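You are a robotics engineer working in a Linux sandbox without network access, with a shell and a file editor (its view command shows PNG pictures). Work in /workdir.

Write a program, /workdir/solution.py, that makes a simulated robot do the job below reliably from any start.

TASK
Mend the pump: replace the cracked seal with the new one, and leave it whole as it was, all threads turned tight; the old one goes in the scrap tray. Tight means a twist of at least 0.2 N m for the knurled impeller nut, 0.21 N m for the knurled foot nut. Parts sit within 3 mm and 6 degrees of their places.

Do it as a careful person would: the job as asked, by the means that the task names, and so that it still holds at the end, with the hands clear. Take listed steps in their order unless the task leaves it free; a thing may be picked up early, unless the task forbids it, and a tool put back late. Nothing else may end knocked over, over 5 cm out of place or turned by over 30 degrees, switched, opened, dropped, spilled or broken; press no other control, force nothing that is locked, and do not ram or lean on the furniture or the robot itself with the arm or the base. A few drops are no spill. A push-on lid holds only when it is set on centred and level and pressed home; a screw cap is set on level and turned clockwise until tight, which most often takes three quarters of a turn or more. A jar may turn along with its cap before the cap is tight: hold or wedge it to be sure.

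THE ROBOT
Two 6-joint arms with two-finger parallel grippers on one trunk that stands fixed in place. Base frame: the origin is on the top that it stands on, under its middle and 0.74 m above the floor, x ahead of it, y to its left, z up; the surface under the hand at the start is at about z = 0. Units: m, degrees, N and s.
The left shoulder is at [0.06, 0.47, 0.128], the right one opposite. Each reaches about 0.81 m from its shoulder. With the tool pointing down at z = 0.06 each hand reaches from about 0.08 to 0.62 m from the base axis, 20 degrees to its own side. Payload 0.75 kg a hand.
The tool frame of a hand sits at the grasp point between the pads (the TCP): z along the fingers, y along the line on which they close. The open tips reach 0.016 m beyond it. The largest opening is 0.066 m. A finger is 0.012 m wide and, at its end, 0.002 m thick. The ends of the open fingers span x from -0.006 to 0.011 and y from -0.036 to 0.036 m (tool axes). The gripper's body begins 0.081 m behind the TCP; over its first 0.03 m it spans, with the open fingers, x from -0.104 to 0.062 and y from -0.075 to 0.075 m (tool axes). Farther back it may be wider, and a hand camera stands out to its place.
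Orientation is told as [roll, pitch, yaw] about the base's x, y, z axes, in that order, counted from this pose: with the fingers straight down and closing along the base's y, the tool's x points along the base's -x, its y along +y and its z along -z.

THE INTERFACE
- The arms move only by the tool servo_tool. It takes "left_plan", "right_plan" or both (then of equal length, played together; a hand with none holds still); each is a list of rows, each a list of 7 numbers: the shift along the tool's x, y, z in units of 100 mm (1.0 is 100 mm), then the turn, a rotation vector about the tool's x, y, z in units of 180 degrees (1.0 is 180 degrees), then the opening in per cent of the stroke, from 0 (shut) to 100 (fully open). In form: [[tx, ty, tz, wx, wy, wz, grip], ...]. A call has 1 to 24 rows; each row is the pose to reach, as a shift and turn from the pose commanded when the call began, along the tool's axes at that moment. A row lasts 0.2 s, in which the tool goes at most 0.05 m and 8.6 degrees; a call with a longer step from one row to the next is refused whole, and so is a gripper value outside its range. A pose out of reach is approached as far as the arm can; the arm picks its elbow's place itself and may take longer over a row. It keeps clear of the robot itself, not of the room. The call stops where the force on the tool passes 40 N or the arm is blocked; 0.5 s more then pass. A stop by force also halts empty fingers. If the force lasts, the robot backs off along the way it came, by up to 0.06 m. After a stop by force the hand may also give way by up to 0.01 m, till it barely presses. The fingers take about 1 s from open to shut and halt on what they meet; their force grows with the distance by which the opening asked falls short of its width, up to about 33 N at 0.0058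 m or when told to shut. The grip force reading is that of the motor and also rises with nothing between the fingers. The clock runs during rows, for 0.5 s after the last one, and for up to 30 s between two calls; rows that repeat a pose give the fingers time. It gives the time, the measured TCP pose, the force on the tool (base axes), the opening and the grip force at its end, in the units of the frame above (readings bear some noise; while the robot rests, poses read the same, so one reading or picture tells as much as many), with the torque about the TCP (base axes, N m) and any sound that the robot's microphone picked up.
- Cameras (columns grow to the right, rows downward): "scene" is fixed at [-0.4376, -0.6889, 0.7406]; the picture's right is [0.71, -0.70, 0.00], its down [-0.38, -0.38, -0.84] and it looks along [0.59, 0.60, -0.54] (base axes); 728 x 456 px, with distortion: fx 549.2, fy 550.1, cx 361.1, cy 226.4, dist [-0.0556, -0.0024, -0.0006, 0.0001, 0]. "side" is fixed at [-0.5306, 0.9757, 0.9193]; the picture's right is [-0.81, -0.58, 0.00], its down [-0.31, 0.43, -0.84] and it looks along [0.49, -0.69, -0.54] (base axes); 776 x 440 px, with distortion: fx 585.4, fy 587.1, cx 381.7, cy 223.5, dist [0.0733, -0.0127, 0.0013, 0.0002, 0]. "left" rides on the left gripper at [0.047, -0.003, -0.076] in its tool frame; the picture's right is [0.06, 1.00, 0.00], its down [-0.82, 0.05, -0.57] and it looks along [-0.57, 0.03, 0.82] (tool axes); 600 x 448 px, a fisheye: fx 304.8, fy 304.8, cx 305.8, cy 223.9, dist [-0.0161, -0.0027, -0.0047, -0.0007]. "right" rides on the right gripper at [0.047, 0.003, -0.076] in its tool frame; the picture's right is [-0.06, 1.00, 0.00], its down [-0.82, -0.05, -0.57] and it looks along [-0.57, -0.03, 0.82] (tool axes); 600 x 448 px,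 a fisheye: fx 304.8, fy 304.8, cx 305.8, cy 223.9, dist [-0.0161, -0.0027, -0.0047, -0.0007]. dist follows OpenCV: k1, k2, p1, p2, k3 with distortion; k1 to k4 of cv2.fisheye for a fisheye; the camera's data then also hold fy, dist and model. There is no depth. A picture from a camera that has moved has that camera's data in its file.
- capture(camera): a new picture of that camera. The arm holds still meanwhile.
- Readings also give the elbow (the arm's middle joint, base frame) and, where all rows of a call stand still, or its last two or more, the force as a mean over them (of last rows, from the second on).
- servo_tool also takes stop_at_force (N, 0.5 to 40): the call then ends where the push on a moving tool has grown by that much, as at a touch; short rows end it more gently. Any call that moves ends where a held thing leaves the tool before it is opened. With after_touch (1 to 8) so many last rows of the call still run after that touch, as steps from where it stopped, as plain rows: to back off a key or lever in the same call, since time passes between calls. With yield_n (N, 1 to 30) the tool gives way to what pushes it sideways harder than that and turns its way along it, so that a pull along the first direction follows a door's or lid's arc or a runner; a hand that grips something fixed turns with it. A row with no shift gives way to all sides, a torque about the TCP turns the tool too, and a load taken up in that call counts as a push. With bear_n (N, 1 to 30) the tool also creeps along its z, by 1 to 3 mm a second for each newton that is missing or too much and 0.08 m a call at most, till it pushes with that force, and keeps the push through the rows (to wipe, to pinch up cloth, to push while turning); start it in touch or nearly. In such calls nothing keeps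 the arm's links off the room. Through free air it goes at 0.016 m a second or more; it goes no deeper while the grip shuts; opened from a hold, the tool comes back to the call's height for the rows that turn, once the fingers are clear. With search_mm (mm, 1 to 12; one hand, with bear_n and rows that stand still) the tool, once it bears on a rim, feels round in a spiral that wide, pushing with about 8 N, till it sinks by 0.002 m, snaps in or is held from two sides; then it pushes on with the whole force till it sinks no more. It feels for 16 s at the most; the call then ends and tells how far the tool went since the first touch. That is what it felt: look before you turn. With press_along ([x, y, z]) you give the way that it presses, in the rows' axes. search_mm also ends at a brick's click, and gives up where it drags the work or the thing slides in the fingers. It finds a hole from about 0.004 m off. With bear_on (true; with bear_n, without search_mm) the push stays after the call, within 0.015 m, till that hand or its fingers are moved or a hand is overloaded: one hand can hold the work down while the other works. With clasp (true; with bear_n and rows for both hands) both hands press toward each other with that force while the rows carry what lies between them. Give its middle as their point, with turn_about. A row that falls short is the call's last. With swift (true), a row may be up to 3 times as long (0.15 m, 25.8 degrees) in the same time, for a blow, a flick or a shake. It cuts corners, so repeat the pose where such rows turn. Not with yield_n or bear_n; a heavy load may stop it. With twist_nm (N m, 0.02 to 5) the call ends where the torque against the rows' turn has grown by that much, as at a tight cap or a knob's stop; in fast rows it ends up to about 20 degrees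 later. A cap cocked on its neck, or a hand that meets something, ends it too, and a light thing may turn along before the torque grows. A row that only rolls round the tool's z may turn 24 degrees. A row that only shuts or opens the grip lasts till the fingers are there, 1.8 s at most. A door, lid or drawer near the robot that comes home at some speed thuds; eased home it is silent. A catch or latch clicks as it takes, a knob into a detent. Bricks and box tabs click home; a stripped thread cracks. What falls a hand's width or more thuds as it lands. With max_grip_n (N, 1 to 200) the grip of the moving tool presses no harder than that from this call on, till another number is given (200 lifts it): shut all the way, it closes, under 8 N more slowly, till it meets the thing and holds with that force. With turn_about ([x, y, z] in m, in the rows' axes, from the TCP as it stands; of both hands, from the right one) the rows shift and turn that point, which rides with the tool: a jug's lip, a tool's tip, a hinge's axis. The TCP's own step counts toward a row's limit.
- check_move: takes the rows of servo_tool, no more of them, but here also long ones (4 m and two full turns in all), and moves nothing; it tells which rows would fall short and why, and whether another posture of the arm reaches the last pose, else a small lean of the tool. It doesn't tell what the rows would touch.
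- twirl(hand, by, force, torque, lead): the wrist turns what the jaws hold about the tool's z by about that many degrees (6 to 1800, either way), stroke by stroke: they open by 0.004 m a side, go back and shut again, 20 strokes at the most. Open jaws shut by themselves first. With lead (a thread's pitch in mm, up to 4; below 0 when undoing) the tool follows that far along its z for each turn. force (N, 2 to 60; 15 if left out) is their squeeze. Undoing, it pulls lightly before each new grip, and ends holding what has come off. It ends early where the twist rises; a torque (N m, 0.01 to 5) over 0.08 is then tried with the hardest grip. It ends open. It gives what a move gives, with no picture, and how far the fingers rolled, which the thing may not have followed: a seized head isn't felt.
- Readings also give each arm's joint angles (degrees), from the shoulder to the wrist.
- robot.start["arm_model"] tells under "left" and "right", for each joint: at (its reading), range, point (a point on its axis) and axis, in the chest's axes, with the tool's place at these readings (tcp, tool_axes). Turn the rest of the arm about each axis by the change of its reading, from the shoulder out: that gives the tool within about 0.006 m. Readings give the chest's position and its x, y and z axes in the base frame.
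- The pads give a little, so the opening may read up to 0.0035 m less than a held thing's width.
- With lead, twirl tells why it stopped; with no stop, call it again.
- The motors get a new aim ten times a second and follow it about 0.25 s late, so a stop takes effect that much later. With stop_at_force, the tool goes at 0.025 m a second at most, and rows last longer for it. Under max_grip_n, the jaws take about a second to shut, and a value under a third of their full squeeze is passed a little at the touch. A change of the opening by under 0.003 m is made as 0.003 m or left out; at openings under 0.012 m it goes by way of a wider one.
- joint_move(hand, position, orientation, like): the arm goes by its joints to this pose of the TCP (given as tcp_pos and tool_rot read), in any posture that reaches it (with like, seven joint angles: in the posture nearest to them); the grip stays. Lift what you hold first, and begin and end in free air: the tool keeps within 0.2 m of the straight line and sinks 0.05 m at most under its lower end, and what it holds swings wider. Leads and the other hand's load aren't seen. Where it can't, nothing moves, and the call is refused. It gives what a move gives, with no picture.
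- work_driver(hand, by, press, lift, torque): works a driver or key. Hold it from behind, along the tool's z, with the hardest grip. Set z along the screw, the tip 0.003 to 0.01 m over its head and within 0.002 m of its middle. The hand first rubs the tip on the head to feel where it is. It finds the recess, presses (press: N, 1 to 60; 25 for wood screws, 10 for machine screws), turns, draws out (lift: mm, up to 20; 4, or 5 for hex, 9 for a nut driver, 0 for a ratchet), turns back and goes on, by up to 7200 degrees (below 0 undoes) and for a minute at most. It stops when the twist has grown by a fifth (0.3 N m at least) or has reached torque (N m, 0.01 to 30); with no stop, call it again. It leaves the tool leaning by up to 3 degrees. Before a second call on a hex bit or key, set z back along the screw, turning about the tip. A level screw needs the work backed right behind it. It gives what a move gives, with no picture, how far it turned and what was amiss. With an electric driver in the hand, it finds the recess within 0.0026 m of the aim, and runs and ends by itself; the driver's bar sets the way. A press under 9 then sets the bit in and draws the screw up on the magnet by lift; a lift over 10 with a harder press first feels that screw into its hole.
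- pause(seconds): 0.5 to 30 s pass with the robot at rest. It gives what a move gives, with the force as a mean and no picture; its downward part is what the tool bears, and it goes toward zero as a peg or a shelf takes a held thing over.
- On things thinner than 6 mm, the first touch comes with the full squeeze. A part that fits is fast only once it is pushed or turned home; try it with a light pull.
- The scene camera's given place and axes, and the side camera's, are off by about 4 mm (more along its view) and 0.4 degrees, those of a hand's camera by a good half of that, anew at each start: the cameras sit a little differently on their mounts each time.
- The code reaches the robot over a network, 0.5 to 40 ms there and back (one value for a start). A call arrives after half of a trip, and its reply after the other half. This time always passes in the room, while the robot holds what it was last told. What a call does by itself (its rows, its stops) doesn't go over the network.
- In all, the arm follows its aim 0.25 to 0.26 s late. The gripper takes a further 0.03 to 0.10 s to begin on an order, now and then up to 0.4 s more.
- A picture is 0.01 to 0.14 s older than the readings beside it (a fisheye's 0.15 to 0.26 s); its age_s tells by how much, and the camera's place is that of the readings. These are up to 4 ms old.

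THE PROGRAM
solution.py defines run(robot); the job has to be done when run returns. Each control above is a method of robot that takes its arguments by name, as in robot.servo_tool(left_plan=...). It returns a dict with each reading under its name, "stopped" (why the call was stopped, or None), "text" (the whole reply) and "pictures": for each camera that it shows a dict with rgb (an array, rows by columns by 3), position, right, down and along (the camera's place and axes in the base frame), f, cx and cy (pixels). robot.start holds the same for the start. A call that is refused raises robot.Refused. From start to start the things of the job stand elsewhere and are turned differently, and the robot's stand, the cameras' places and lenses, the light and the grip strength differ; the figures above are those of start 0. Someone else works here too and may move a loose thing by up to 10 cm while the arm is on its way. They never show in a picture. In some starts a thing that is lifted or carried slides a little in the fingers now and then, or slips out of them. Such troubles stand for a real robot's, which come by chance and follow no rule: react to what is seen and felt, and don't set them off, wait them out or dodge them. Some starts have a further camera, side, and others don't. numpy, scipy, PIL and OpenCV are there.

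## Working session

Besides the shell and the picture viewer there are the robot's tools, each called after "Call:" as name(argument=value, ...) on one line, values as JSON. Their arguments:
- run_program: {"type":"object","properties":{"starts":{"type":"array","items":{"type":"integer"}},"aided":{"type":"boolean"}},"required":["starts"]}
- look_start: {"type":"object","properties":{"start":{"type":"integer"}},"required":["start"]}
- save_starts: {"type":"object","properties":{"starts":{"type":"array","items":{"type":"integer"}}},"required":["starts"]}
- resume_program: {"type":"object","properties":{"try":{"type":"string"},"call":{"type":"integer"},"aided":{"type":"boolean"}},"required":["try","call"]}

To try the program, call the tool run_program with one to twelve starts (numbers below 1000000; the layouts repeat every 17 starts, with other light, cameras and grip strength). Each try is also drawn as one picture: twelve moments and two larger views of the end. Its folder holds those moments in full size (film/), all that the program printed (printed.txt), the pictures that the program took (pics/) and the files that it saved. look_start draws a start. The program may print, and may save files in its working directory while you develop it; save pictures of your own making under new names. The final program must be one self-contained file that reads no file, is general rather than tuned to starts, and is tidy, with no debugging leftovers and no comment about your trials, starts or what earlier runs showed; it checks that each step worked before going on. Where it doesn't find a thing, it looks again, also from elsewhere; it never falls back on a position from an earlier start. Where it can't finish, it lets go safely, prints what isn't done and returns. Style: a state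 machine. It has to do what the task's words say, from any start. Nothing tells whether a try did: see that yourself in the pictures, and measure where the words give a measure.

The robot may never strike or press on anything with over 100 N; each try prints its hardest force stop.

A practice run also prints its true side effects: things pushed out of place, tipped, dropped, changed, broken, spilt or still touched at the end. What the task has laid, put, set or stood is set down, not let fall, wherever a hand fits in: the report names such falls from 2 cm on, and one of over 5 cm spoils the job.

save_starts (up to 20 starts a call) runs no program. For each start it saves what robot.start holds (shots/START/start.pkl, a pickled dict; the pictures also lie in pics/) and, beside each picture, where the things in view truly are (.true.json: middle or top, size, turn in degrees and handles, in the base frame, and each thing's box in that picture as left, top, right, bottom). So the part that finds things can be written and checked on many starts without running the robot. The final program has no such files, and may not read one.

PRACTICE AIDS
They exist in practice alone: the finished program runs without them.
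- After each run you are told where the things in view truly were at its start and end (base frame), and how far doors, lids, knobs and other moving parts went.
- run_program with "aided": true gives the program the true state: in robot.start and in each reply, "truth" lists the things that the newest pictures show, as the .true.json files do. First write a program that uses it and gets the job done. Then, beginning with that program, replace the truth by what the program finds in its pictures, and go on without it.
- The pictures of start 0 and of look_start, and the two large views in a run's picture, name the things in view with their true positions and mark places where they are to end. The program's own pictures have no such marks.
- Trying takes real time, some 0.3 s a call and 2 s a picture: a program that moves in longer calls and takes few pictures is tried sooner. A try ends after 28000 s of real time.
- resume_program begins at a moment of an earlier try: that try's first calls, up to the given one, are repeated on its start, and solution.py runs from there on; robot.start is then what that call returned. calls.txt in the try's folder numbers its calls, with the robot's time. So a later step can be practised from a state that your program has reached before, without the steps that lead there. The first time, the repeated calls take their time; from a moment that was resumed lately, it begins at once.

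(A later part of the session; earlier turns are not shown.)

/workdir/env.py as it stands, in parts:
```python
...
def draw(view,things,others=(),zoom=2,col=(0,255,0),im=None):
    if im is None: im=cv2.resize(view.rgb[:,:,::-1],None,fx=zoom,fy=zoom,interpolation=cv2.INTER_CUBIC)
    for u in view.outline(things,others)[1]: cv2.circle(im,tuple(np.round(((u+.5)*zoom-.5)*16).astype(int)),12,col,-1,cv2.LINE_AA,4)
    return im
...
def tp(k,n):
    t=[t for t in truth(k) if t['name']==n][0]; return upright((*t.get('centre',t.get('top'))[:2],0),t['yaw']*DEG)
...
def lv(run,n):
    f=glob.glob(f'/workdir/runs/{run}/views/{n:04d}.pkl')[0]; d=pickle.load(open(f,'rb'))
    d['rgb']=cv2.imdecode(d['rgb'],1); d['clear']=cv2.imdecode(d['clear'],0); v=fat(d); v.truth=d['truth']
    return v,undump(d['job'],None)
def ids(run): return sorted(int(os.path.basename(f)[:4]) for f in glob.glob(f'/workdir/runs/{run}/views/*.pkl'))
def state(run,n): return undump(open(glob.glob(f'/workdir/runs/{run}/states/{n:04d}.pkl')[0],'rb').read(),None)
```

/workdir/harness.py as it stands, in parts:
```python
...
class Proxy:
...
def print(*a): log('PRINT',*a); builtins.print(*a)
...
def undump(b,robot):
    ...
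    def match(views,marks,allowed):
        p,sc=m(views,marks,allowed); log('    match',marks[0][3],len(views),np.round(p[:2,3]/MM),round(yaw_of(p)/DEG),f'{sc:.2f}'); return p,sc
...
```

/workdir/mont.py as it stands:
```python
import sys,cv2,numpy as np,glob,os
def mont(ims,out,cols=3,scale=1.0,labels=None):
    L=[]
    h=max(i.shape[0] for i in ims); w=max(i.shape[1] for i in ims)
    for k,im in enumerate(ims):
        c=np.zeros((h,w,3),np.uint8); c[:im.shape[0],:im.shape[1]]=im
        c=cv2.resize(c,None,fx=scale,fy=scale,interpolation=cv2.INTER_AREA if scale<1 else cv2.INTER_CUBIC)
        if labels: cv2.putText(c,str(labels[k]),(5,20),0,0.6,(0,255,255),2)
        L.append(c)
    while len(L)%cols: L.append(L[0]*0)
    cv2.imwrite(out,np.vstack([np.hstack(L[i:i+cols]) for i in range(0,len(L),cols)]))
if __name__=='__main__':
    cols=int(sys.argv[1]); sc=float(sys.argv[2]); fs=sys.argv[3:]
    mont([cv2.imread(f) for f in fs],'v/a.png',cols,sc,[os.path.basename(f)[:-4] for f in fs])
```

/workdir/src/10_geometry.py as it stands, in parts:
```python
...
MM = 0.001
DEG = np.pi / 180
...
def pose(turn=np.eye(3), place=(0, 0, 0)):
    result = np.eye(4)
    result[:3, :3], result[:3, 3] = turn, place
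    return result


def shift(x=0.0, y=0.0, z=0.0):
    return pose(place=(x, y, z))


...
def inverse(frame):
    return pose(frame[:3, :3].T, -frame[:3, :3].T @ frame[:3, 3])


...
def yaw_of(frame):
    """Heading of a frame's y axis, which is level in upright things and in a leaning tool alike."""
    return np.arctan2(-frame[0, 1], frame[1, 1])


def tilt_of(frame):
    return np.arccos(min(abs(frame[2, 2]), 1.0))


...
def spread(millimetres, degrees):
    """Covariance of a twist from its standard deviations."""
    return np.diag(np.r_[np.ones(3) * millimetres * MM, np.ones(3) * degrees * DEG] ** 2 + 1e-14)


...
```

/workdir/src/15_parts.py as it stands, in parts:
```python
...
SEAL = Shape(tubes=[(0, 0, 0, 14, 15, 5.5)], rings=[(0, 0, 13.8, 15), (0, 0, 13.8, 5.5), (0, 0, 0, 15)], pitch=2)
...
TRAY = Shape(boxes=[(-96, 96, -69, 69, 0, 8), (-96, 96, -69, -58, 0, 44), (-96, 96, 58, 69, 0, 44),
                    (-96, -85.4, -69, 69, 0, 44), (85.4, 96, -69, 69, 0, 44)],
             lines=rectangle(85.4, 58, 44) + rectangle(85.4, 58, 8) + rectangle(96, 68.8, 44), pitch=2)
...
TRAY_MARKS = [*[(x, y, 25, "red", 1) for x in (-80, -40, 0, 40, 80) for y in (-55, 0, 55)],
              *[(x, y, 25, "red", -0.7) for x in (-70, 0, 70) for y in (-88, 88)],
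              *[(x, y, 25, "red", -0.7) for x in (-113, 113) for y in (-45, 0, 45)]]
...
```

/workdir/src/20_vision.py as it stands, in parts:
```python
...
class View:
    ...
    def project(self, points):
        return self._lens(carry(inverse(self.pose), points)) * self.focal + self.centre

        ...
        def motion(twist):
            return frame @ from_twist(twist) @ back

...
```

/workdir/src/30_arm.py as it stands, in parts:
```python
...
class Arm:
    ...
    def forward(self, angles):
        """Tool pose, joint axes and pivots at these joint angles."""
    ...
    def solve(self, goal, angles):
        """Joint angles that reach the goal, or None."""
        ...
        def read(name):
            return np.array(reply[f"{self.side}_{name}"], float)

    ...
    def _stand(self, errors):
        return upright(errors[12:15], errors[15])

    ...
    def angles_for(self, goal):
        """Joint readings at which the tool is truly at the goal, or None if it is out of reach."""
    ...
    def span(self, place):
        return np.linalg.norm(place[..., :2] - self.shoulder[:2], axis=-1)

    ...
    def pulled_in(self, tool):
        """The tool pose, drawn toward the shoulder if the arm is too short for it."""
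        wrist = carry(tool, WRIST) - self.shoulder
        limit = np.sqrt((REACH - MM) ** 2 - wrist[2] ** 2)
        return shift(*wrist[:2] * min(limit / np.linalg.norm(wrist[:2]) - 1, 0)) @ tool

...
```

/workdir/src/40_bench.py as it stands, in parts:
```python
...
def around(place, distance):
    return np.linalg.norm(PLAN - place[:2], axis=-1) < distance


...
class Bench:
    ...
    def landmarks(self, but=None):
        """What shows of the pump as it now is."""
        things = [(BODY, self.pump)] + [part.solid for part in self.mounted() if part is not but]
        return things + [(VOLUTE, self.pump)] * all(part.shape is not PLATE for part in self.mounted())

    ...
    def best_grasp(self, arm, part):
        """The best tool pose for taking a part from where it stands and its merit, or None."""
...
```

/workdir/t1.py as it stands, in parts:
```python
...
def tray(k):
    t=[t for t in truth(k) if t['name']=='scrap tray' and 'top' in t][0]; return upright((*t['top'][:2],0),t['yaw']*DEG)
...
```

```bash
cd /workdir && grep -E "==|FOUND|ERR|PRINT|!!|CRASH" runs/018_start30/log.txt | cut -c1-170 | head -70
```

```text
   0      0 == SURVEY None [0s]
  70     92   FOUND pump (array([146.2, 102.6,  -0.9]), np.float64(-0.3))
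  70     92   FOUND tray (array([ 222.3, -159. ,    0. ]), np.float64(-90.3))
  70     92   FOUND leaflet (array([518.3, 360.5,   0. ]), np.float64(-90.4))
  70     92   FOUND seal (array([156.3,  -7.5,   2.1]), np.float64(-0.0))
  70     92   ERR left [ 1.2  0.3 -0.1 -3.5 -0.7 -0.1] 0.2 -1.6 3.0 -0.1 0.1 -0.1 [0. 0. 0.] 0.0
  70     92   ERR right [-0.7 -0.5  0.2  1.3  2.2  2.6] -0.8 -1.0 1.1 -0.0 0.2 0.2 [6.4 3.4 0.2] -0.1
  70     92 == UNSCREW foot nut [82s]
 113    177 == PARK foot nut [143s]
 128    194 == UNSCREW foot nut [157s]
 176    278 == PARK foot nut [214s]
 192    295 == LIFT_OFF strainer [228s]
 201    306 == PARK strainer [235s]
 217    323 == LIFT_OFF spacer [249s]
 229    337 == PARK spacer [258s]
 245    353 == LIFT_OFF spacer [270s]
 255    363 == PARK spacer [277s]
 268    376    !! servo_tool stopped in row 2 (left hand): the force on the tool passed its limit at 40 N (the readings are from after the stop); the commanded pose is no
 268    376 PRINT park: stopped in row 2 (left hand): the force on the tool passed its limit at 40 N (the readings are from after the stop); the commanded pose is now the
 268    376 == RECOVER spacer [288s]
 270    378 == PARK spacer [290s]
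 282    391    !! servo_tool stopped in row 2 (left hand): the force on the tool passed its limit at 52 N (the readings are from after the stop); the commanded pose is no
 282    391 PRINT park: stopped in row 2 (left hand): the force on the tool passed its limit at 52 N (the readings are from after the stop); the commanded pose is now the
 282    391 == RECOVER spacer [301s]
 284    393 == PARK spacer [302s]
 295    404    !! servo_tool stopped in row 2 (left hand): the force on the tool passed its limit at 43 N (the readings are from after the stop); the commanded pose is no
 295    404 PRINT park: stopped in row 2 (left hand): the force on the tool passed its limit at 43 N (the readings are from after the stop); the commanded pose is now the
 295    404 == RECOVER spacer [313s]
 297    406 == PARK spacer [314s]
 308    416    !! servo_tool stopped in row 2 (left hand): the force on the tool passed its limit at 48 N (the readings are from after the stop); the commanded pose is no
 308    416 PRINT park: stopped in row 2 (left hand): the force on the tool passed its limit at 48 N (the readings are from after the stop); the commanded pose is now the
 308    416 == RECOVER spacer [323s]
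 310    418 == PARK spacer [325s]
 322    428    !! servo_tool stopped in row 2 (left hand): the force on the tool passed its limit at 40 N (the readings are from after the stop); the commanded pose is no
 322    428 PRINT park: stopped in row 2 (left hand): the force on the tool passed its limit at 40 N (the readings are from after the stop); the commanded pose is now the
 322    428 == RECOVER spacer [335s]
 324    430 == SEARCH spacer [336s]
 329    436 == LIFT_OFF suction plate [341s]
 340    447 == PARK suction plate [351s]
 355    464 == UNSCREW impeller nut [369s]
 401    551 == PARK impeller nut [429s]
 419    570 == LIFT_OFF impeller [447s]
 428    580 == PARK impeller [454s]
 443    595 == LIFT_OFF cracked seal [469s]
 455    608 == PARK cracked seal [478s]
 471    622 == FETCH cracked seal [493s]
 486    640 == SCRAP cracked seal [506s]
 504    658 == FETCH new seal [527s]
 506    662 PRINT fetch: the left arm does not reach [0.152 0.015 0.19 ]
 506    662 == RECOVER new seal [530s]
 508    664 == FETCH new seal [531s]
 509    665 PRINT fetch: the left arm does not reach [0.154 0.006 0.17 ]
 509    665 == RECOVER new seal [532s]
 510    666 PRINT recover: the left arm does not reach [0.292 0.205 0.387]
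 510    666 == RECOVER new seal [533s]
 511    667 PRINT recover: the left arm does not reach [0.292 0.205 0.387]
 511    667 == RECOVER new seal [533s]
 512    668 PRINT recover: the left arm does not reach [0.292 0.205 0.388]
 512    668 == RECOVER new seal [534s]
 513    669 PRINT recover: the left arm does not reach [0.292 0.205 0.387]
 513    669 == RECOVER new seal [534s]
 514    670 PRINT recover: the left arm does not reach [0.292 0.205 0.388]
 514    670 == RECOVER new seal [535s]
 515    671 PRINT recover: the left arm does not reach [0.292 0.205 0.388]
 515    671 == GIVE_UP new seal [536s]
 515    671 == WITHDRAW new seal [536s]
 516    672 PRINT UNDONE 9 troubles 13 t 672 real 536
```

```bash
cd /workdir && awk '$1>=412 && $1<=600' runs/018_start18/log.txt | cut -c1-150
```

```text
 412    578   look right [ 219. -255.   74.] rolled -0 tilt 1
 412    578     fit ['SEAL'] sup 0.83 n 103 -0.7 -0.9 0.3 0.1 -0.0 -0.0
 412    578 == FETCH new seal [443s]
 418    584   look right [ 101. -161.   72.] rolled 63 tilt 0
 418    584     fit ['SEAL'] sup 0.79 n 104 1.0 -1.1 -1.7 0.0 -0.3 -0.0
 421    586   look right [ 106. -161.   43.] rolled 63 tilt 0
 421    586     fit ['SEAL'] sup 0.72 n 103 0.2 0.1 0.0 0.1 -0.2 -0.0
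 425    590     settle 0.1 -0.0 -1.9 0.3 -0.3 -0.1
 426    591     shut w 27.2 z 19.1 grip 32.7 [0.1 2.6 0.5]
 427    592     push -0.7 1.4 2.4 0.3 0.2 0.2 z 46.4 F [ 0.6  2.6 -5.7]
 427    592 == FIT new seal [453s]
 432    597   look right [147.   2. 178.] rolled 60 tilt 0
 432    597     fit ['SEAL'] sup 0.80 n 98 -1.7 -0.2 -0.1 0.1 -4.0 0.0
 432    597     fit ['SEAL'] sup 0.79 n 98 -1.9 -0.3 0.2 0.3 -5.1 0.0
 432    597     hold [-2.  -0.3 19. ] tilt 3.6
 432    597     fit ['BODY'] sup 0.88 n 289 -0.0 0.5 -0.1 -0.0 -0.0 0.1
 433    598     settle 0.7 -0.3 -0.3 -0.2 0.1 -0.1
 435    599   look right [147.   1. 172.] rolled 59 tilt 4
 435    599     fit ['SEAL'] sup 0.81 n 98 -0.2 -0.0 0.3 -0.0 -0.9 -0.0
 435    599     fit ['SEAL'] sup 0.72 n 96 -2.8 -0.1 3.1 -0.1 -9.2 -0.0
 435    599     hold [-2.3 -0.3 19.3] tilt 4.5
 435    599     fit ['BODY'] sup 0.90 n 294 0.3 0.2 0.1 -0.0 -0.0 0.0
 439    603     settle 0.2 -0.4 -3.5 -0.3 0.2 0.1
 440    604     push 0.4 0.6 0.2 0.1 -0.1 0.1 z 162.9 F [2.1 9.6 3. ]
 441    605     push -0.8 1.2 0.8 0.1 -0.1 0.1 z 161.6 F [3.3 8.6 3.4]
 442    606     push -0.6 0.4 0.1 0.1 -0.1 0.1 z 159.0 F [1.8 8.6 2.7]
 443    607     push -0.4 0.7 1.1 0.1 -0.1 0.1 z 158.1 F [1.4 8.8 2.5]
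 444    608     push -0.4 0.5 0.4 -0.0 0.1 -0.1 z 120.4 F [-1.   0.8  4.4]
 445    609     push -0.2 -0.0 -0.9 -0.0 0.1 -0.1 z 117.3 F [-0.6  2.1  4.2]
 446    610     push -0.1 0.4 0.1 0.1 0.0 0.0 z 116.1 F [-0.5  6.9  8.2]
 447    611     push -0.1 0.8 1.4 0.2 -0.0 0.0 z 115.2 F [ 0.6  3.4 10.1]
 448    612     push -0.1 0.7 3.6 0.4 -0.2 0.0 z 115.2 F [-0.8 -2.7  8.2]
 448    612 == CHECK new seal [473s]
 450    615     push -0.0 0.6 -2.1 -0.4 -0.1 -0.2 z 177.9 F [ 1.3  1.9 -5. ]
 452    616   look right [146.   3. 178.] rolled 59 tilt 4
 452    616     fit ['BODY'] sup 0.91 n 315 -0.1 0.1 0.2 -0.0 -0.0 0.0
 452    616     fit ['SEAL'] sup 0.90 n 87 0.1 0.2 0.9 -0.3 -0.7 0.0
 452    616 == FETCH impeller [477s]
 457    623   look left [124. 261.  85.] rolled -1 tilt 1
 457    623     fit ['IMPELLER'] sup 0.96 n 154 0.0 0.1 -0.4 -0.2 0.1 0.0
 460    625   look left [122. 261.  49.] rolled -0 tilt 1
 460    625     fit ['IMPELLER'] sup 0.89 n 141 0.1 -0.0 0.7 -0.1 0.1 0.0
 464    629     settle 0.1 -0.1 -1.9 -0.0 -0.0 -0.1
 465    631     shut w 23.0 z 30.8 grip 33.1 [ 0.8 -2.3  0.1]
 466    632     push -0.4 1.6 -1.3 0.2 0.1 0.2 z 54.5 F [ 0.9 -0.5 -9.5]
 466    632 == FIT impeller [489s]
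 471    637   look left [148.   0. 187.] rolled -0 tilt 1
 471    637     fit ['IMPELLER'] sup 0.93 n 134 0.3 -0.0 -0.3 0.0 0.2 -0.0
 471    637     fit ['IMPELLER'] sup 0.93 n 134 0.4 -0.0 -0.3 0.0 0.2 -0.0
 471    637     hold [ 0.6 -0.  30.9] tilt 0.2
 471    637     fit ['BODY'] sup 0.86 n 199 0.1 0.1 -0.1 0.0 -0.0 0.0
 473    639     settle -0.9 0.3 -1.2 0.1 0.2 -0.2
 475    640   look left [147.   2. 183.] rolled 0 tilt 0
 475    640     fit ['IMPELLER'] sup 0.95 n 134 0.0 -0.0 -0.0 0.0 -0.0 -0.0
 475    640     fit ['IMPELLER'] sup 0.95 n 134 0.0 -0.0 -0.0 0.0 -0.0 -0.0
 475    640     hold [ 0.6 -0.1 30.8] tilt 0.2
 475    640     fit ['BODY'] sup 0.88 n 205 0.1 0.0 0.2 -0.0 -0.0 0.0
 479    644     settle -0.3 -0.0 0.3 -0.1 -0.0 0.1
 480    645     push -0.6 -0.5 0.4 -0.2 0.2 -0.3 z 177.9 F [ 2.2 -7.7  1.5]
 481    646     push -0.3 -0.8 2.6 -0.3 0.1 -0.3 z 177.8 F [ 1.2 -7.7  3.1]
 482    647     push -0.4 -0.2 1.4 -0.2 0.1 -0.3 z 174.3 F [  1.2 -10.4   2.2]
 483    648     push -0.1 -0.9 2.3 -0.3 0.1 -0.3 z 173.0 F [ 1.8 -9.1  3.8]
 484    649     push -0.1 -1.2 3.2 -0.4 0.0 -0.3 z 171.6 F [ 2.1 -7.4  3. ]
 485    650     push -0.5 -0.1 3.8 -0.5 0.0 -0.3 z 149.2 F [ 1.4 -6.1  2.1]
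 486    651     push -0.6 0.0 3.2 -0.4 0.0 -0.3 z 150.1 F [-1.7 11.  -7.3]
 486    651 PRINT fit: the impeller does not go down
 486    651 == RECOVER impeller [509s]
 488    653     push 0.1 -0.0 0.5 0.0 -0.1 -0.0 z 188.9 F [ 0.5 -2.1 -8.1]
 488    653 == FIT impeller [511s]
 491    655   look left [147.   2. 197.] rolled -0 tilt 1
 491    655     fit ['IMPELLER'] sup 0.93 n 134 -0.0 -0.0 0.0 0.0 -0.1 -0.0
 491    655     fit ['IMPELLER'] sup 0.93 n 134 -0.0 0.0 0.0 0.0 -0.1 -0.0
 491    655     hold [ 0.6 -0.1 30.9] tilt 0.1
 491    655     fit ['BODY'] sup 0.83 n 189 -0.0 0.1 -0.0 0.0 -0.0 0.0
 495    659     settle 0.3 1.5 -1.9 0.4 -0.2 -0.1
 497    660   look left [148.   3. 182.] rolled -0 tilt 1
 497    660     fit ['IMPELLER'] sup 0.94 n 134 -0.0 0.0 -0.0 -0.0 0.1 -0.0
 497    660     fit ['IMPELLER'] sup 0.94 n 134 -0.0 0.0 -0.0 -0.0 0.1 -0.0
 497    660     hold [ 0.6 -0.1 30.9] tilt 0.2
 497    660     fit ['BODY'] sup 0.88 n 201 -0.2 -0.1 -0.1 0.0 -0.0 -0.0
 501    664     settle -0.5 1.2 -1.3 0.5 0.1 0.0
 502    665     push -0.6 0.4 -1.5 0.2 0.2 0.0 z 174.2 F [  1.6 -14.1   1. ]
 503    666     push 0.5 0.2 -1.7 0.2 -0.2 -0.0 z 171.5 F [  2.8 -13.3   1.8]
 504    667     push -0.2 0.0 -0.0 0.1 0.0 -0.0 z 170.8 F [  2.  -10.6   2. ]
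 505    668     push -0.3 0.0 -0.0 0.0 0.0 -0.0 z 168.4 F [  3.1 -11.6   1.8]
 506    668     push -0.6 -0.4 0.7 -0.3 -0.0 -0.0 z 146.1 F [ 0.5 -2.6  2.6]
 507    669     push -0.7 -0.2 -0.5 -0.2 0.1 0.1 z 143.4 F [-0.6  1.   1.5]
 508    670     push -0.3 -0.4 -0.8 -0.3 -0.0 0.1 z 140.8 F [ 0.5 -6.7  4.4]
 509    671     push -0.3 -0.3 1.3 -0.3 -0.0 0.1 z 140.7 F [ 0.4 -6.3  5.6]
 510    672     push -0.3 -0.7 3.5 -0.5 -0.1 0.2 z 140.6 F [ 1.1 -8.  11.2]
 510    672 == CHECK impeller [535s]
 512    675     push 0.4 -0.3 -2.3 0.2 0.0 0.1 z 177.7 F [ 0.1  0.6 -6.2]
 514    676   look left [148.   0. 178.] rolled -1 tilt 1
 514    676     fit ['BODY'] sup 0.88 n 265 -0.0 -0.3 0.3 -0.0 -0.0 0.0
 514    676     fit ['IMPELLER'] sup 0.88 n 137 0.5 -0.1 -0.1 -0.3 0.2 -0.0
 514    676 == FETCH impeller nut [539s]
 520    682   look left [312. 242.  68.] rolled -1 tilt 0
 520    682     fit ['IMPELLER_NUT'] sup 0.83 n 115 -0.0 -0.4 0.6 -0.0 -0.1 0.0
 523    684   look left [311. 242.  40.] rolled -2 tilt 0
 523    684     fit ['IMPELLER_NUT'] sup 0.86 n 115 -0.1 0.1 -0.4 -0.0 -0.0 0.0
 524    686     settle 0.1 0.1 0.6 -0.2 -0.1 0.2
 525    687     shut w 24.3 z 19.6 grip 33.0 [ 0.7 -0.9 -0.4]
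 526    688     push -0.7 0.2 -1.4 0.1 0.2 0.1 z 43.3 F [-0.7  0.6 -8. ]
 526    688 == FIT impeller nut [549s]
 531    695   look left [148.   1. 179.] rolled -161 tilt 1
 531    695     fit ['IMPELLER_NUT'] sup 0.83 n 115 -0.7 0.0 0.2 0.1 0.3 -0.0
 531    695     fit ['IMPELLER_NUT'] sup 0.82 n 115 -0.8 0.0 0.3 0.1 0.4 -0.0
 531    695     hold [-0.6  0.  20.8] tilt 0.5
 531    695     fit ['BODY'] sup 0.86 n 348 -0.3 -0.2 0.1 -0.0 0.0 -0.0
 535    699     settle 0.4 -0.7 3.1 -0.3 -0.2 -0.1
 537    700   look left [147.  -0. 177.] rolled -161 tilt 0
 537    700     fit ['IMPELLER_NUT'] sup 0.85 n 115 -0.1 -0.0 0.1 0.1 -0.1 -0.0
 537    700     fit ['IMPELLER_NUT'] sup 0.85 n 115 -0.1 -0.0 0.2 0.1 -0.1 -0.0
 537    700     hold [-0.7 -0.  20.9] tilt 0.4
 537    700     fit ['BODY'] sup 0.85 n 342 -0.1 -0.1 -0.0 0.0 -0.0 -0.0
 541    704     settle 0.3 -0.7 -1.8 -0.4 0.0 0.3
 542    705     push 0.4 1.5 -0.7 0.2 0.1 -0.6 z 165.1 F [-0.7  0.8  0.8]
 543    706     push 0.7 0.3 1.2 -0.2 0.0 -0.2 z 165.1 F [-2.1 12.7 -4.6]
 544    707     push -0.4 0.7 0.1 -0.0 0.1 -0.3 z 162.1 F [-0.1 -4.7  4. ]
 545    708     push 0.0 0.3 1.6 -0.1 0.1 -0.2 z 161.8 F [ 0.4 -4.4  4.3]
 546    709     push 0.0 0.5 2.9 -0.2 0.1 -0.2 z 161.2 F [-0.5  0.5  6.7]
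 547    710     push 0.0 0.5 4.8 -0.3 0.0 -0.2 z 161.2 F [ 0.4 -5.6 13.1]
 547    710 == SCREW_DOWN impeller nut [570s]
 548    713     roll 320 -> 159 T -0.04 w 24.3 [146.8   1.6 159.7] [-0.1 -3.5 11. ]
 549    714     push 0.0 0.1 -5.8 0.0 0.0 -0.1 z 159.9 F [ -1.6  10.1 -23.1]
 551    719     settle -0.0 0.4 -0.6 0.2 0.0 -0.0
 552    720     shut w 24.6 z 159.4 grip 33.0 [ 0.5 -4.2  0.1]
 553    724     roll 320 -> 160 T -0.03 w 24.6 [146.5   2.2 158.6] [ 0.7 -3.8  1.2]
 555    728     settle 0.2 1.0 -0.5 0.1 0.1 -0.0
 556    730     shut w 24.3 z 158.2 grip 32.8 [  1.8 -11.4   1.9]
 557    734     roll 320 -> 160 T -0.02 w 24.3 [146.5   2.  157.2] [ 1.6 -6.7 -0.3]
 559    738     settle -0.4 0.3 0.0 -0.2 0.3 0.0
 560    740     shut w 24.3 z 157.7 grip 32.9 [  1.9 -10.8   2.8]
 561    744     roll 320 -> 160 T -0.04 w 24.3 [146.8   1.5 156.8] [-0.2 -4.5  1.1]
 563    749     settle -0.2 0.4 0.4 -0.2 0.4 0.0
 564    750     shut w 24.6 z 157.1 grip 32.9 [  0.8 -12.1   1.6]
 565    753     roll 320 -> 160 T -0.04 w 24.6 [146.7   1.6 156.3] [ 1.5 -5.4 -0.5]
 567    758     settle -0.0 -0.3 0.9 -0.5 0.5 0.0
 568    760     shut w 24.6 z 156.7 grip 32.7 [  2.  -11.9   3.2]
 569    763     roll 320 -> 160 T -0.06 w 24.3 [147.5   0.4 156.1] [ 0.9 -8.7  0.8]
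 571    768     settle 0.0 -0.8 1.4 -0.9 0.9 0.0
 572    769     shut w 24.6 z 155.6 grip 33.5 [ 0.8 -6.1  0.3]
 573    773    !! servo_tool stopped in row 14 (left hand): the torque grew by the amount asked; the commanded pose is now the measured one
 573    773     roll 320 -> 109 T 0.07 w 24.3 [149.    1.7 155.1] [-0.7  5.5  0.4]
 573    773 == TIGHTEN impeller nut [616s]
 577    778     twist -0.06
 580    781     settle -0.2 0.2 6.4 -0.8 -0.2 -0.2
 581    782     shut w 24.3 z 159.8 grip 33.3 [-1.9 11.4 -0.7]
 582    783     roll 3 -> -32 T -0.16 w 24.3 [148.    0.3 159.8] [-1.2  1.9  0.2]
 583    784     roll 3 -> -29 T -0.22 w 24.3 [147.9   0.3 159.8] [-0.1 -2.2 -1.3]
 584    785     roll 3 -> -26 T -0.23 w 24.3 [147.9   0.2 159.8] [ 0.  -1.8 -0.5]
 585    786     roll 3 -> -23 T -0.30 w 24.3 [147.8   0.2 159.8] [-0.8 -1.   0.9]
 586    786     roll 3 -> -21 T -0.35 w 24.3 [147.7   0.1 159.8] [-0.7 -1.4 -0.7]
 587    787     roll 3 -> -18 T -0.48 w 24.3 [147.7   0.1 159.8] [-1.3 -0.8  1.5]
 588    788     roll 3 -> -15 T -0.42 w 24.6 [147.6  -0.  159.8] [-1.1 -0.4 -0.7]
 589    788     roll 3 -> -12 T -0.37 w 24.6 [147.4  -0.3 159.9] [ 0.3 -6.8  3.6]
 590    789     roll 3 -> -9 T -0.39 w 24.6 [147.4  -0.5 159.9] [ 0.8 -7.2  3.2]
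 591    790     roll 3 -> -6 T -0.32 w 24.6 [147.3  -0.8 159.9] [ 0.7 -9.   3. ]
 594    793     settle -0.3 -0.3 1.2 -0.0 0.0 0.1
 595    795     shut w 25.0 z 155.2 grip 33.2 [-0.1  2.6 -0.2]
 596    796     roll 3 -> -30 T -0.19 w 25.0 [148.2  -0.2 155.1] [-0.5 -0.3 -0.9]
 597    796     roll 3 -> -27 T -0.17 w 24.6 [148.   -0.3 155.2] [-1.3  5.9  0.4]
 598    797     roll 3 -> -24 T -0.20 w 24.3 [147.9  -0.4 155.1] [-1.4  1.3  0.3]
 599    798     roll 3 -> -22 T -0.29 w 24.3 [147.9  -0.4 155.2] [-1.4  1.6  0.2]
 600    798     roll 3 -> -19 T -0.38 w 24.3 [147.8  -0.6 155.2] [-0.3 -1.9  0.5]
```

```bash
cd /workdir && awk '$1>=228 && $1<=285' runs/018_start30/log.txt | cut -c1-150
```

```text
 228    336     shut w 16.5 z 148.6 grip 33.1 [-0.3  3.5  0.8]
 229    337     push 0.8 -4.0 0.5 -0.5 0.1 0.3 z 186.4 F [ 0.4 -0.7 -5.2]
 229    337 == PARK spacer [258s]
 234    343   look left [317.  84.  42.] rolled -29 tilt 1
 234    343     fit ['SPACER'] sup 0.69 n 98 0.2 0.1 1.0 0.1 0.5 -0.0
 234    343     fit ['SPACER'] sup 0.68 n 98 0.2 0.1 1.1 0.1 0.6 -0.0
 234    343     hold [-0.   0.1 19.8] tilt 0.5
 236    345     settle -2.0 0.9 -1.7 0.7 0.1 0.1
 237    346     push 2.2 -0.3 -0.2 -0.0 -0.3 -0.1 z 23.4 F [-0.6  0.   2.8]
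 238    346     push 2.3 -0.7 0.9 -0.1 -0.4 -0.1 z 22.0 F [-0.6  0.1  3.9]
 239    347     push 2.0 -0.4 1.0 -0.1 -0.5 -0.1 z 19.6 F [ 0.5 -0.5  4.4]
 240    348     push 1.5 -0.5 1.9 -0.1 -0.5 -0.1 z 18.1 F [ 2.2 -0.9  6.5]
 241    349     push 1.8 -0.9 4.2 -0.3 -0.5 -0.1 z 17.9 F [ 2.6 -1.8 10.9]
 243    352     push 2.9 -1.3 -0.9 -0.1 -0.3 0.1 z 61.9 F [ 1.9 -1.3 -6.4]
 245    353   look left [325.  78.  63.] rolled -30 tilt 1
 245    353     fit ['SPACER'] sup 0.77 n 98 -0.2 0.4 0.2 -0.0 -0.0 0.0
 245    353 == LIFT_OFF spacer [270s]
 251    359   look left [148. 170. 176.] rolled -0 tilt 0
 251    359     fit ['BODY'] sup 0.88 n 473 -0.4 0.1 0.1 -0.0 0.1 -0.0
 253    361     settle 0.4 0.1 -1.3 -0.0 0.2 0.0
 254    362     shut w 15.9 z 148.5 grip 33.1 [ 0.2 -0.5 -0.3]
 255    363     push -0.6 -1.4 1.9 -0.2 -0.3 -0.2 z 188.2 F [-0.2 -0.5 -6.1]
 255    363 == PARK spacer [277s]
 260    369   look left [ 84. 282.  44.] rolled -59 tilt 1
 260    369     fit ['SPACER'] sup 0.66 n 93 -1.0 0.3 0.4 0.2 0.6 -0.0
 260    369     fit ['SPACER'] sup 0.67 n 93 -1.1 0.3 0.6 0.4 0.6 -0.0
 260    369     hold [-0.9  0.3 19.6] tilt 0.6
 261    370     settle 0.5 -0.9 -0.6 0.2 0.2 0.2
 262    371     push -0.3 -0.8 -0.8 0.2 -0.1 0.0 z 23.8 F [1.4 0.5 3. ]
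 263    372     push -0.2 -3.0 0.8 -0.4 -0.2 0.0 z 23.0 F [ 0.8 -0.9  4.1]
 264    372     push -0.5 -1.9 -0.4 -0.1 -0.1 -0.0 z 19.5 F [ 0.5 -0.8  4.3]
 265    373     push -0.0 -2.0 0.8 -0.2 -0.1 -0.0 z 18.4 F [ 0.9  2.1 17.9]
 266    374     push -0.3 -3.1 2.9 -0.6 -0.1 0.2 z 18.1 F [ 1.1  9.7 30.1]
 267    375     push -0.5 -4.3 3.9 -0.7 -0.2 0.2 z 16.9 F [ 0.9  9.9 32.8]
 268    376    !! servo_tool stopped in row 2 (left hand): the force on the tool passed its limit at 40 N (the readings are from after the stop); the 
 268    376 PRINT park: stopped in row 2 (left hand): the force on the tool passed its limit at 40 N (the readings are from after the stop); the comma
 268    376 == RECOVER spacer [288s]
 270    378     push -0.2 -2.1 0.6 -0.4 0.1 0.3 z 28.5 F [-1.3 -0.2 -6.9]
 270    378 == PARK spacer [290s]
 275    384   look left [ 80. 281.  44.] rolled 31 tilt 0
 275    384     fit ['SPACER'] sup 0.71 n 93 -0.1 -0.2 -2.1 -0.2 0.2 0.0
 275    384     fit ['SPACER'] sup 0.71 n 92 0.1 -0.2 -2.5 -0.4 0.3 0.0
 275    384     hold [-1.   0.1 17.4] tilt 0.8
 276    385     settle -1.0 1.5 0.2 0.2 0.1 0.2
 277    386     push 0.4 -0.1 -1.3 0.2 -0.1 -0.2 z 21.9 F [0.  0.3 5.3]
 278    387     push -0.0 -0.6 -1.0 0.0 -0.1 0.3 z 19.8 F [-0.1 -2.3  4.2]
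 279    388     push -0.0 -0.2 -1.0 -0.0 0.1 0.2 z 17.4 F [ 0.4 -0.7  5.4]
 280    389     push 0.1 -0.6 0.1 -0.2 -0.2 -0.1 z 16.0 F [-0.2  0.9 11. ]
 281    390     push 0.0 -0.8 2.3 -0.4 -0.2 -0.1 z 15.8 F [ 0.1 11.  34.6]
 282    391    !! servo_tool stopped in row 2 (left hand): the force on the tool passed its limit at 52 N (the readings are from after the stop); the 
 282    391 PRINT park: stopped in row 2 (left hand): the force on the tool passed its limit at 52 N (the readings are from after the stop); the comma
 282    391 == RECOVER spacer [301s]
 284    393     push -0.7 -3.7 1.2 -0.6 -0.0 0.6 z 29.1 F [-0.3  0.7 -7.2]
 284    393 == PARK spacer [302s]
```

```bash
cd /workdir && cat > l1.py <<'E'
exec(open('env.py').read())
for run in ('018_start18','018_start30'):
  rows={'left':[],'right':[]}
  for f in sorted(glob.glob(f'runs/{run}/views/*.pkl'))+sorted(glob.glob(f'runs/{run}/states/*.pkl')):
    b=open(f,'rb').read(); J=undump(pickle.loads(b)['job'] if 'views' in f else b,None); a=J.arm
    tool,axes,piv=a.forward(a.angles); rate=np.c_[np.cross(axes,tool[:3,3]-piv),axes].T
    tau=rate.T@np.r_[a.force,a.torque]
    rows[a.side].append(np.r_[(a.aim-a.angles)/DEG,tau,a.lag/DEG,a.span(tool[:3,3]),int(f[-8:-4]),'views' in f])
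  for s,r in rows.items():
    r=np.array(r); print(run,s,len(r))
    for j in range(6):
        A=np.c_[r[:,6+j],np.ones(len(r)),r[:,18]-.35]; c=np.linalg.lstsq(A,r[:,j],rcond=None)[0]; res=r[:,j]-A@c
        print(j,np.round(c,2),'res',np.round([res.std(),np.median(abs(res))],3),'tau range',np.round(np.percentile(r[:,6+j],[5,25,75,95]),2),'lag',np.round(np.percentile(r[:,12+j],[5,50,95]),2))
E
python3 l1.py
```

```text
018_start18 left 82
0 [-0.24 -0.03 -0.5 ] res [0.189 0.123] tau range [-0.32 -0.15  0.13  0.29] lag [-0.38 -0.09  0.13]
1 [-0.15 -0.52 -1.71] res [0.592 0.457] tau range [-1.5  -0.48  1.92  3.25] lag [-1.23 -0.58 -0.  ]
2 [-0.15 -0.29  0.4 ] res [0.28  0.208] tau range [-3.99 -1.51  1.63  3.87] lag [-0.69 -0.2   0.28]
3 [-0.26  0.59 -1.42] res [0.348 0.293] tau range [-0.18 -0.1   0.05  0.23] lag [0.04 0.55 0.84]
4 [ 0.04 -0.06 -0.65] res [0.312 0.143] tau range [-2.87 -1.12  0.3   2.05] lag [-0.62 -0.17  0.32]
5 [-7.01 -0.56 -3.58] res [0.926 0.666] tau range [-0.22 -0.03  0.02  0.36] lag [-2.68 -0.4   0.03]
018_start18 right 36
0 [-0.01 -0.08 -0.68] res [0.15  0.105] tau range [-0.35 -0.13  0.15  0.29] lag [-0.36 -0.11  0.28]
1 [-0.26 -0.42 -2.32] res [0.466 0.255] tau range [-1.47 -0.41  1.56  2.01] lag [-0.95 -0.43 -0.03]
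2 [-0.11 -0.11 -0.48] res [0.313 0.192] tau range [-3.55 -1.68  0.67  3.45] lag [-0.27 -0.06  0.27]
3 [-0.29  0.45  1.43] res [0.144 0.109] tau range [-0.18 -0.06  0.11  0.22] lag [-0.02  0.58  0.92]
4 [-0.04 -0.12 -0.48] res [0.219 0.189] tau range [-2.46 -1.11  0.08  2.43] lag [-0.46 -0.17  0.13]
5 [-0.86 -0.11 -0.41] res [0.223 0.149] tau range [-0.04 -0.01  0.04  0.08] lag [-0.52 -0.09  0.16]
018_start30 left 80
0 [0.22 0.02 0.21] res [0.312 0.193] tau range [-0.29 -0.11  0.1   0.27] lag [-0.29  0.05  0.62]
1 [-0.36 -0.31 -2.52] res [0.401 0.266] tau range [-1.29 -0.34  1.08  2.38] lag [-0.85 -0.46  0.25]
2 [-0.19 -0.25  1.  ] res [0.46  0.321] tau range [-2.69 -0.95  1.27  2.41] lag [-1.19 -0.14  0.3 ]
3 [-1.29 -0.11  0.51] res [0.458 0.334] tau range [-0.21 -0.09  0.08  0.2 ] lag [-0.87 -0.08  0.61]
4 [ 0.06  0.15 -0.92] res [0.347 0.279] tau range [-1.85 -0.48  0.13  1.25] lag [-0.37  0.09  0.45]
5 [ 1.15  0.03 -0.22] res [0.441 0.185] tau range [-0.08 -0.05  0.01  0.05] lag [-0.42 -0.02  0.73]
018_start30 right 19
0 [ 0.12 -0.27  0.88] res [0.291 0.223] tau range [-0.38 -0.04  0.24  0.34] lag [-0.79 -0.22  0.  ]
1 [-0.18 -0.57 -1.92] res [0.638 0.541] tau range [-1.52 -0.23  1.71  2.16] lag [-1.3  -0.45  0.15]
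2 [-0.1  -0.01 -1.32] res [0.321 0.177] tau range [-3.23 -1.98  2.37  4.11] lag [-0.88 -0.36  0.06]
3 [0.49 0.6  0.77] res [0.164 0.106] tau range [-0.15 -0.04  0.11  0.18] lag [0.12 0.72 1.03]
4 [-0.   -0.2  -0.31] res [0.265 0.194] tau range [-2.36 -1.66  1.12  3.05] lag [-0.42 -0.07  0.63]
5 [-0.6  -0.37  1.92] res [0.226 0.186] tau range [-0.05 -0.03  0.02  0.07] lag [-0.94 -0.19  0.07]
```

```bash
cd /workdir && cat > l2.py <<'E'
exec(open('env.py').read())
J=state('018_start30',504); B=J.bench
for a in J.arms: print(a.side,np.round(a.limits/DEG).tolist(),np.round(a.axes,2).tolist(),np.round(a.zero/DEG))
part=B.new_seal
for a in J.arms:
    g=B.best_grasp(a,part)
    if g is None: print(a.side,None); continue
    t=g[0]; print(a.side,np.round(t[:3,3],3),'tilt',tilt_of(t)/DEG,'z',np.round(t[:3,2],2),g[1],np.round(a.angles_for(t)/DEG))
    for h in (0.05,.1,.15,.17,.2,.25):
        u=a.pulled_in(shift(z=h)@t); x=a.solve(inverse(a._stand(a.errors))@u,a.angles_for(t)); print(h,np.round(u[:3,3],3),None if x is None else np.round(x/DEG),a.angles_for(u) is not None)
J=state('018_start30',510); a=J.arm; print(np.round(a.angles/DEG),np.round(a.tool,3))
E
python3 l2.py
```

```text
left [[-175.0, 175.0], [-104.0, 70.0], [2.0, 178.0], [-175.0, 175.0], [-105.0, 126.0], [-175.0, 175.0]] [[0.0, 0.0, -1.0], [0.76, 0.65, 0.0], [0.76, 0.65, 0.0], [-0.62, 0.72, -0.33], [0.76, 0.65, 0.0], [0.01, -0.01, 1.0]] [ 49.   3.  68.  -0. 110.  49.]
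right [[-175.0, 175.0], [-104.0, 70.0], [2.0, 178.0], [-175.0, 175.0], [-105.0, 126.0], [-175.0, 175.0]] [[0.0, 0.0, 1.0], [-0.0, 1.0, 0.0], [-0.0, 1.0, 0.0], [0.95, 0.0, 0.31], [-0.0, 1.0, -0.0], [-0.01, -0.0, -1.0]] [  0. -19.  91.  -0. 109.  -0.]
left [ 0.159 -0.014  0.021] tilt 22.000000000000014 z [-0.13  0.35 -0.93] 0.005790374109519075 [ 76.  52.  49.   6. 102.   7.]
0.05 [ 0.159 -0.014  0.071] [ 77.  50.  43.   3. 109.   8.] True
0.1 [ 0.158 -0.011  0.121] [ 77.  50.  35.   3. 117.   8.] True
0.15 [0.154 0.006 0.171] [ 77.  44.  35.   3. 122.   9.] False
0.17 [0.152 0.015 0.191] [ 77.  42.  35.   3. 125.   9.] False
0.2 [0.149 0.03  0.221] [ 77.  39.  35.   4. 128.   9.] False
0.25 [0.142 0.059 0.271] [ 77.  33.  35.   4. 133.   9.] False
right [ 0.159 -0.014  0.021] tilt 22.000000000000014 z [-0.13  0.35 -0.93] 0.0033532006021552343 [ 73.  21. 106.  21.  35. 124.]
0.05 [ 0.159 -0.014  0.071] [ 73.  15. 103.  19.  45. 131.] True
0.1 [ 0.159 -0.014  0.121] [ 73.  12.  99.  17.  53. 135.] True
0.15 [ 0.159 -0.014  0.171] [ 73.   9.  92.  15.  62. 137.] True
0.17 [ 0.159 -0.014  0.191] [ 73.   8.  89.  15.  65. 138.] True
0.2 [ 0.159 -0.014  0.221] [ 73.   8.  84.  14.  71. 140.] True
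0.25 [ 0.159 -0.014  0.271] [ 73.   8.  74.  13.  80. 142.] True
[ 48.   4.  59.   3. 117.  49.] [[-1.    -0.005  0.008  0.292]
 [-0.005  1.    -0.001  0.205]
 [-0.008 -0.001 -1.     0.357]
 [ 0.     0.     0.     1.   ]]
```

```bash
cd /workdir && cat > l3.py <<'E'
exec(open('env.py').read())
ims=[]
v,J=lv('018_start18',432); t=J.arm.tool; print(np.round(J.hold,4))
v2,J2=lv('018_start18',421)
def crop(v,things,c,z=6,w=75):
    im=draw(v,things,zoom=z) if things else cv2.resize(v.rgb[:,:,::-1],None,fx=z,fy=z,interpolation=cv2.INTER_CUBIC)
    u=v.project(c[None])[0].astype(int); return im[max(u[1]-w,0)*z:(u[1]+w)*z,(u[0]-w)*z:(u[0]+w)*z]
p=t@J.hold
ims=[crop(v,None,p[:3,3]+[0,0,.007],4),crop(v,[(SEAL,p)],p[:3,3]+[0,0,.007],4),crop(v2,[J2.part.solid],J2.part.pose[:3,3]+[0,0,.007],4)]
cv2.imwrite('v/a.png',np.hstack(ims))
E
python3 l3.py
```

```text
[[-0.94   -0.341  -0.0068  0.0002]
 [-0.3411  0.94    0.0024  0.    ]
 [ 0.0056  0.0045 -1.      0.0191]
 [ 0.      0.      0.      1.    ]]
```

View /workdir/v/a.png

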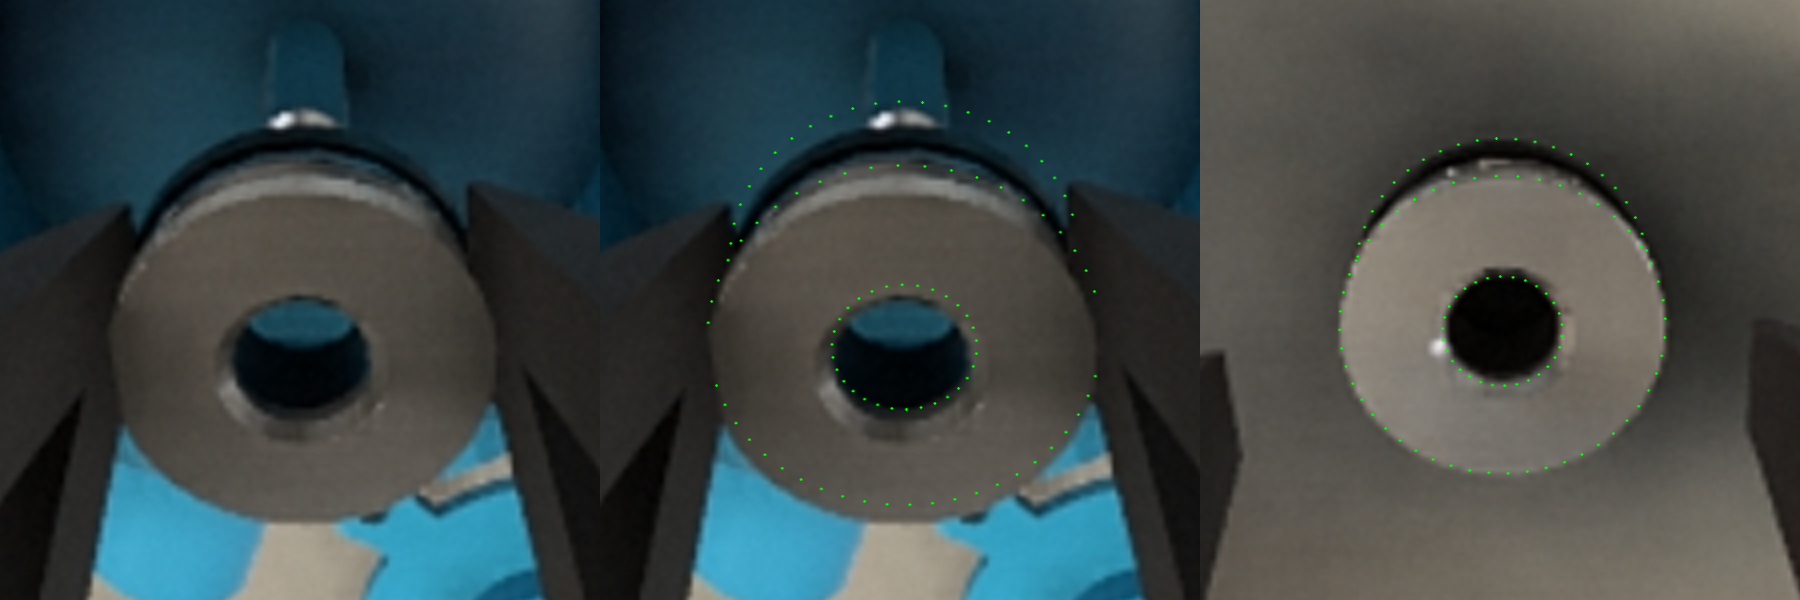

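```bash
cd /workdir && grep -nE "match|TRAY|LEAFLET" runs/018_start18/log.txt runs/018_start30/log.txt | cut -c1-150; grep -B3 "TRAY" runs/018_start18/log.txt | grep look
```

```text
runs/018_start18/log.txt:14:  26     25     match orange 6 [150.   0.] -4 1.78
runs/018_start18/log.txt:15:  26     25     match orange 1 [140.  15.] 0 0.30
runs/018_start18/log.txt:16:  26     25     match red 6 [ 230. -255.] 88 3.44
runs/018_start18/log.txt:17:  26     25     match ink 6 [515. 345.] -88 2.01
runs/018_start18/log.txt:31:  48     61     match ink 1 [520. 340.] -88 0.40
runs/018_start18/log.txt:32:  48     61     fit ['LEAFLET_BOARD'] sup 0.89 n 140 -5.6 -5.5 -1.4 -0.3 0.5 0.8
runs/018_start18/log.txt:46:  70     94     match red 1 [ 230. -255.] 100 0.94
runs/018_start18/log.txt:47:  70     94     fit ['TRAY'] sup 0.40 n 324 -2.3 13.7 0.9 0.0 0.1 -6.4
runs/018_start18/log.txt:292: 398    565     match red 1 [ 215. -265.] 96 0.71
runs/018_start18/log.txt:293: 398    565     fit ['TRAY'] sup 0.83 n 279 7.9 -5.5 5.7 -0.1 -0.1 -5.8
runs/018_start30/log.txt:14:  26     24     match orange 6 [140. 105.] -4 1.69
runs/018_start30/log.txt:15:  26     24     match orange 1 [135. 110.] -4 0.39
runs/018_start30/log.txt:16:  26     24     match red 6 [ 220. -155.] 92 3.05
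runs/018_start30/log.txt:17:  26     24     match ink 6 [510. 360.] -100 1.24
runs/018_start30/log.txt:31:  48     59     match ink 1 [525. 360.] -88 0.35
runs/018_start30/log.txt:32:  48     59     fit ['LEAFLET_BOARD'] sup 0.82 n 140 -0.7 -6.7 -2.4 -0.1 0.4 -2.4
runs/018_start30/log.txt:46:  70     92     match red 1 [ 225. -155.] -96 0.88
runs/018_start30/log.txt:47:  70     92     fit ['TRAY'] sup 0.90 n 329 4.3 -2.3 -0.4 0.1 0.0 5.7
runs/018_start30/log.txt:387: 490    645     match red 1 [ 215. -165.] 92 0.65
runs/018_start30/log.txt:388: 490    645     fit ['TRAY'] sup 0.81 n 274 6.9 -3.9 7.6 -0.1 -0.0 -2.3
  70     94   look right [ 208. -280.  192.] rolled 0 tilt 1
 398    565   look right [ 210. -282.  189.] rolled 1 tilt 0
```

```bash
cd /workdir && cat > l4.py <<'E'
exec(open('env.py').read())
ims=[]
for run,n,k in (('018_start18',70,1),('018_start18',398,1),('018_start30',70,13),('018_start30',490,13)):
    v,J=lv(run,n); B=J.bench
    found,score=match([v],TRAY_MARKS,around(B.tray[:3,3],.14))
    fit=v.fit([(TRAY,found)],found,spread([10,10,1],[.2,.2,8]),B.landmarks(),[np.r_[np.zeros(5),t*DEG] for t in range(-14,15,2)],22)
    f=fit.motion@found; print(np.round(f[:3,3]/MM,1),round(yaw_of(f)/DEG,1),round(fit.support,2),np.round(tp(k,'scrap tray')[:2,3]/MM,1),round(yaw_of(tp(k,'scrap tray'))/DEG,1))
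    ims.append(draw(v,[(TRAY,f)],zoom=1))
mont(ims,'v/a.png',2,1.2,list(range(4)))
E
python3 l4.py
```

```text
[ 223.1 -257.3   -1. ] 90.1 0.9 [ 220. -260.] -90.0
[ 219.3 -260.8    2.5] 90.1 0.59 [ 220. -260.] -90.0
[ 222.2 -159.    -0.4] -90.3 0.9 [ 220. -160.] -90.0
[ 219.6 -160.     0.6] 91.5 0.51 [ 220. -160.] -90.0
```

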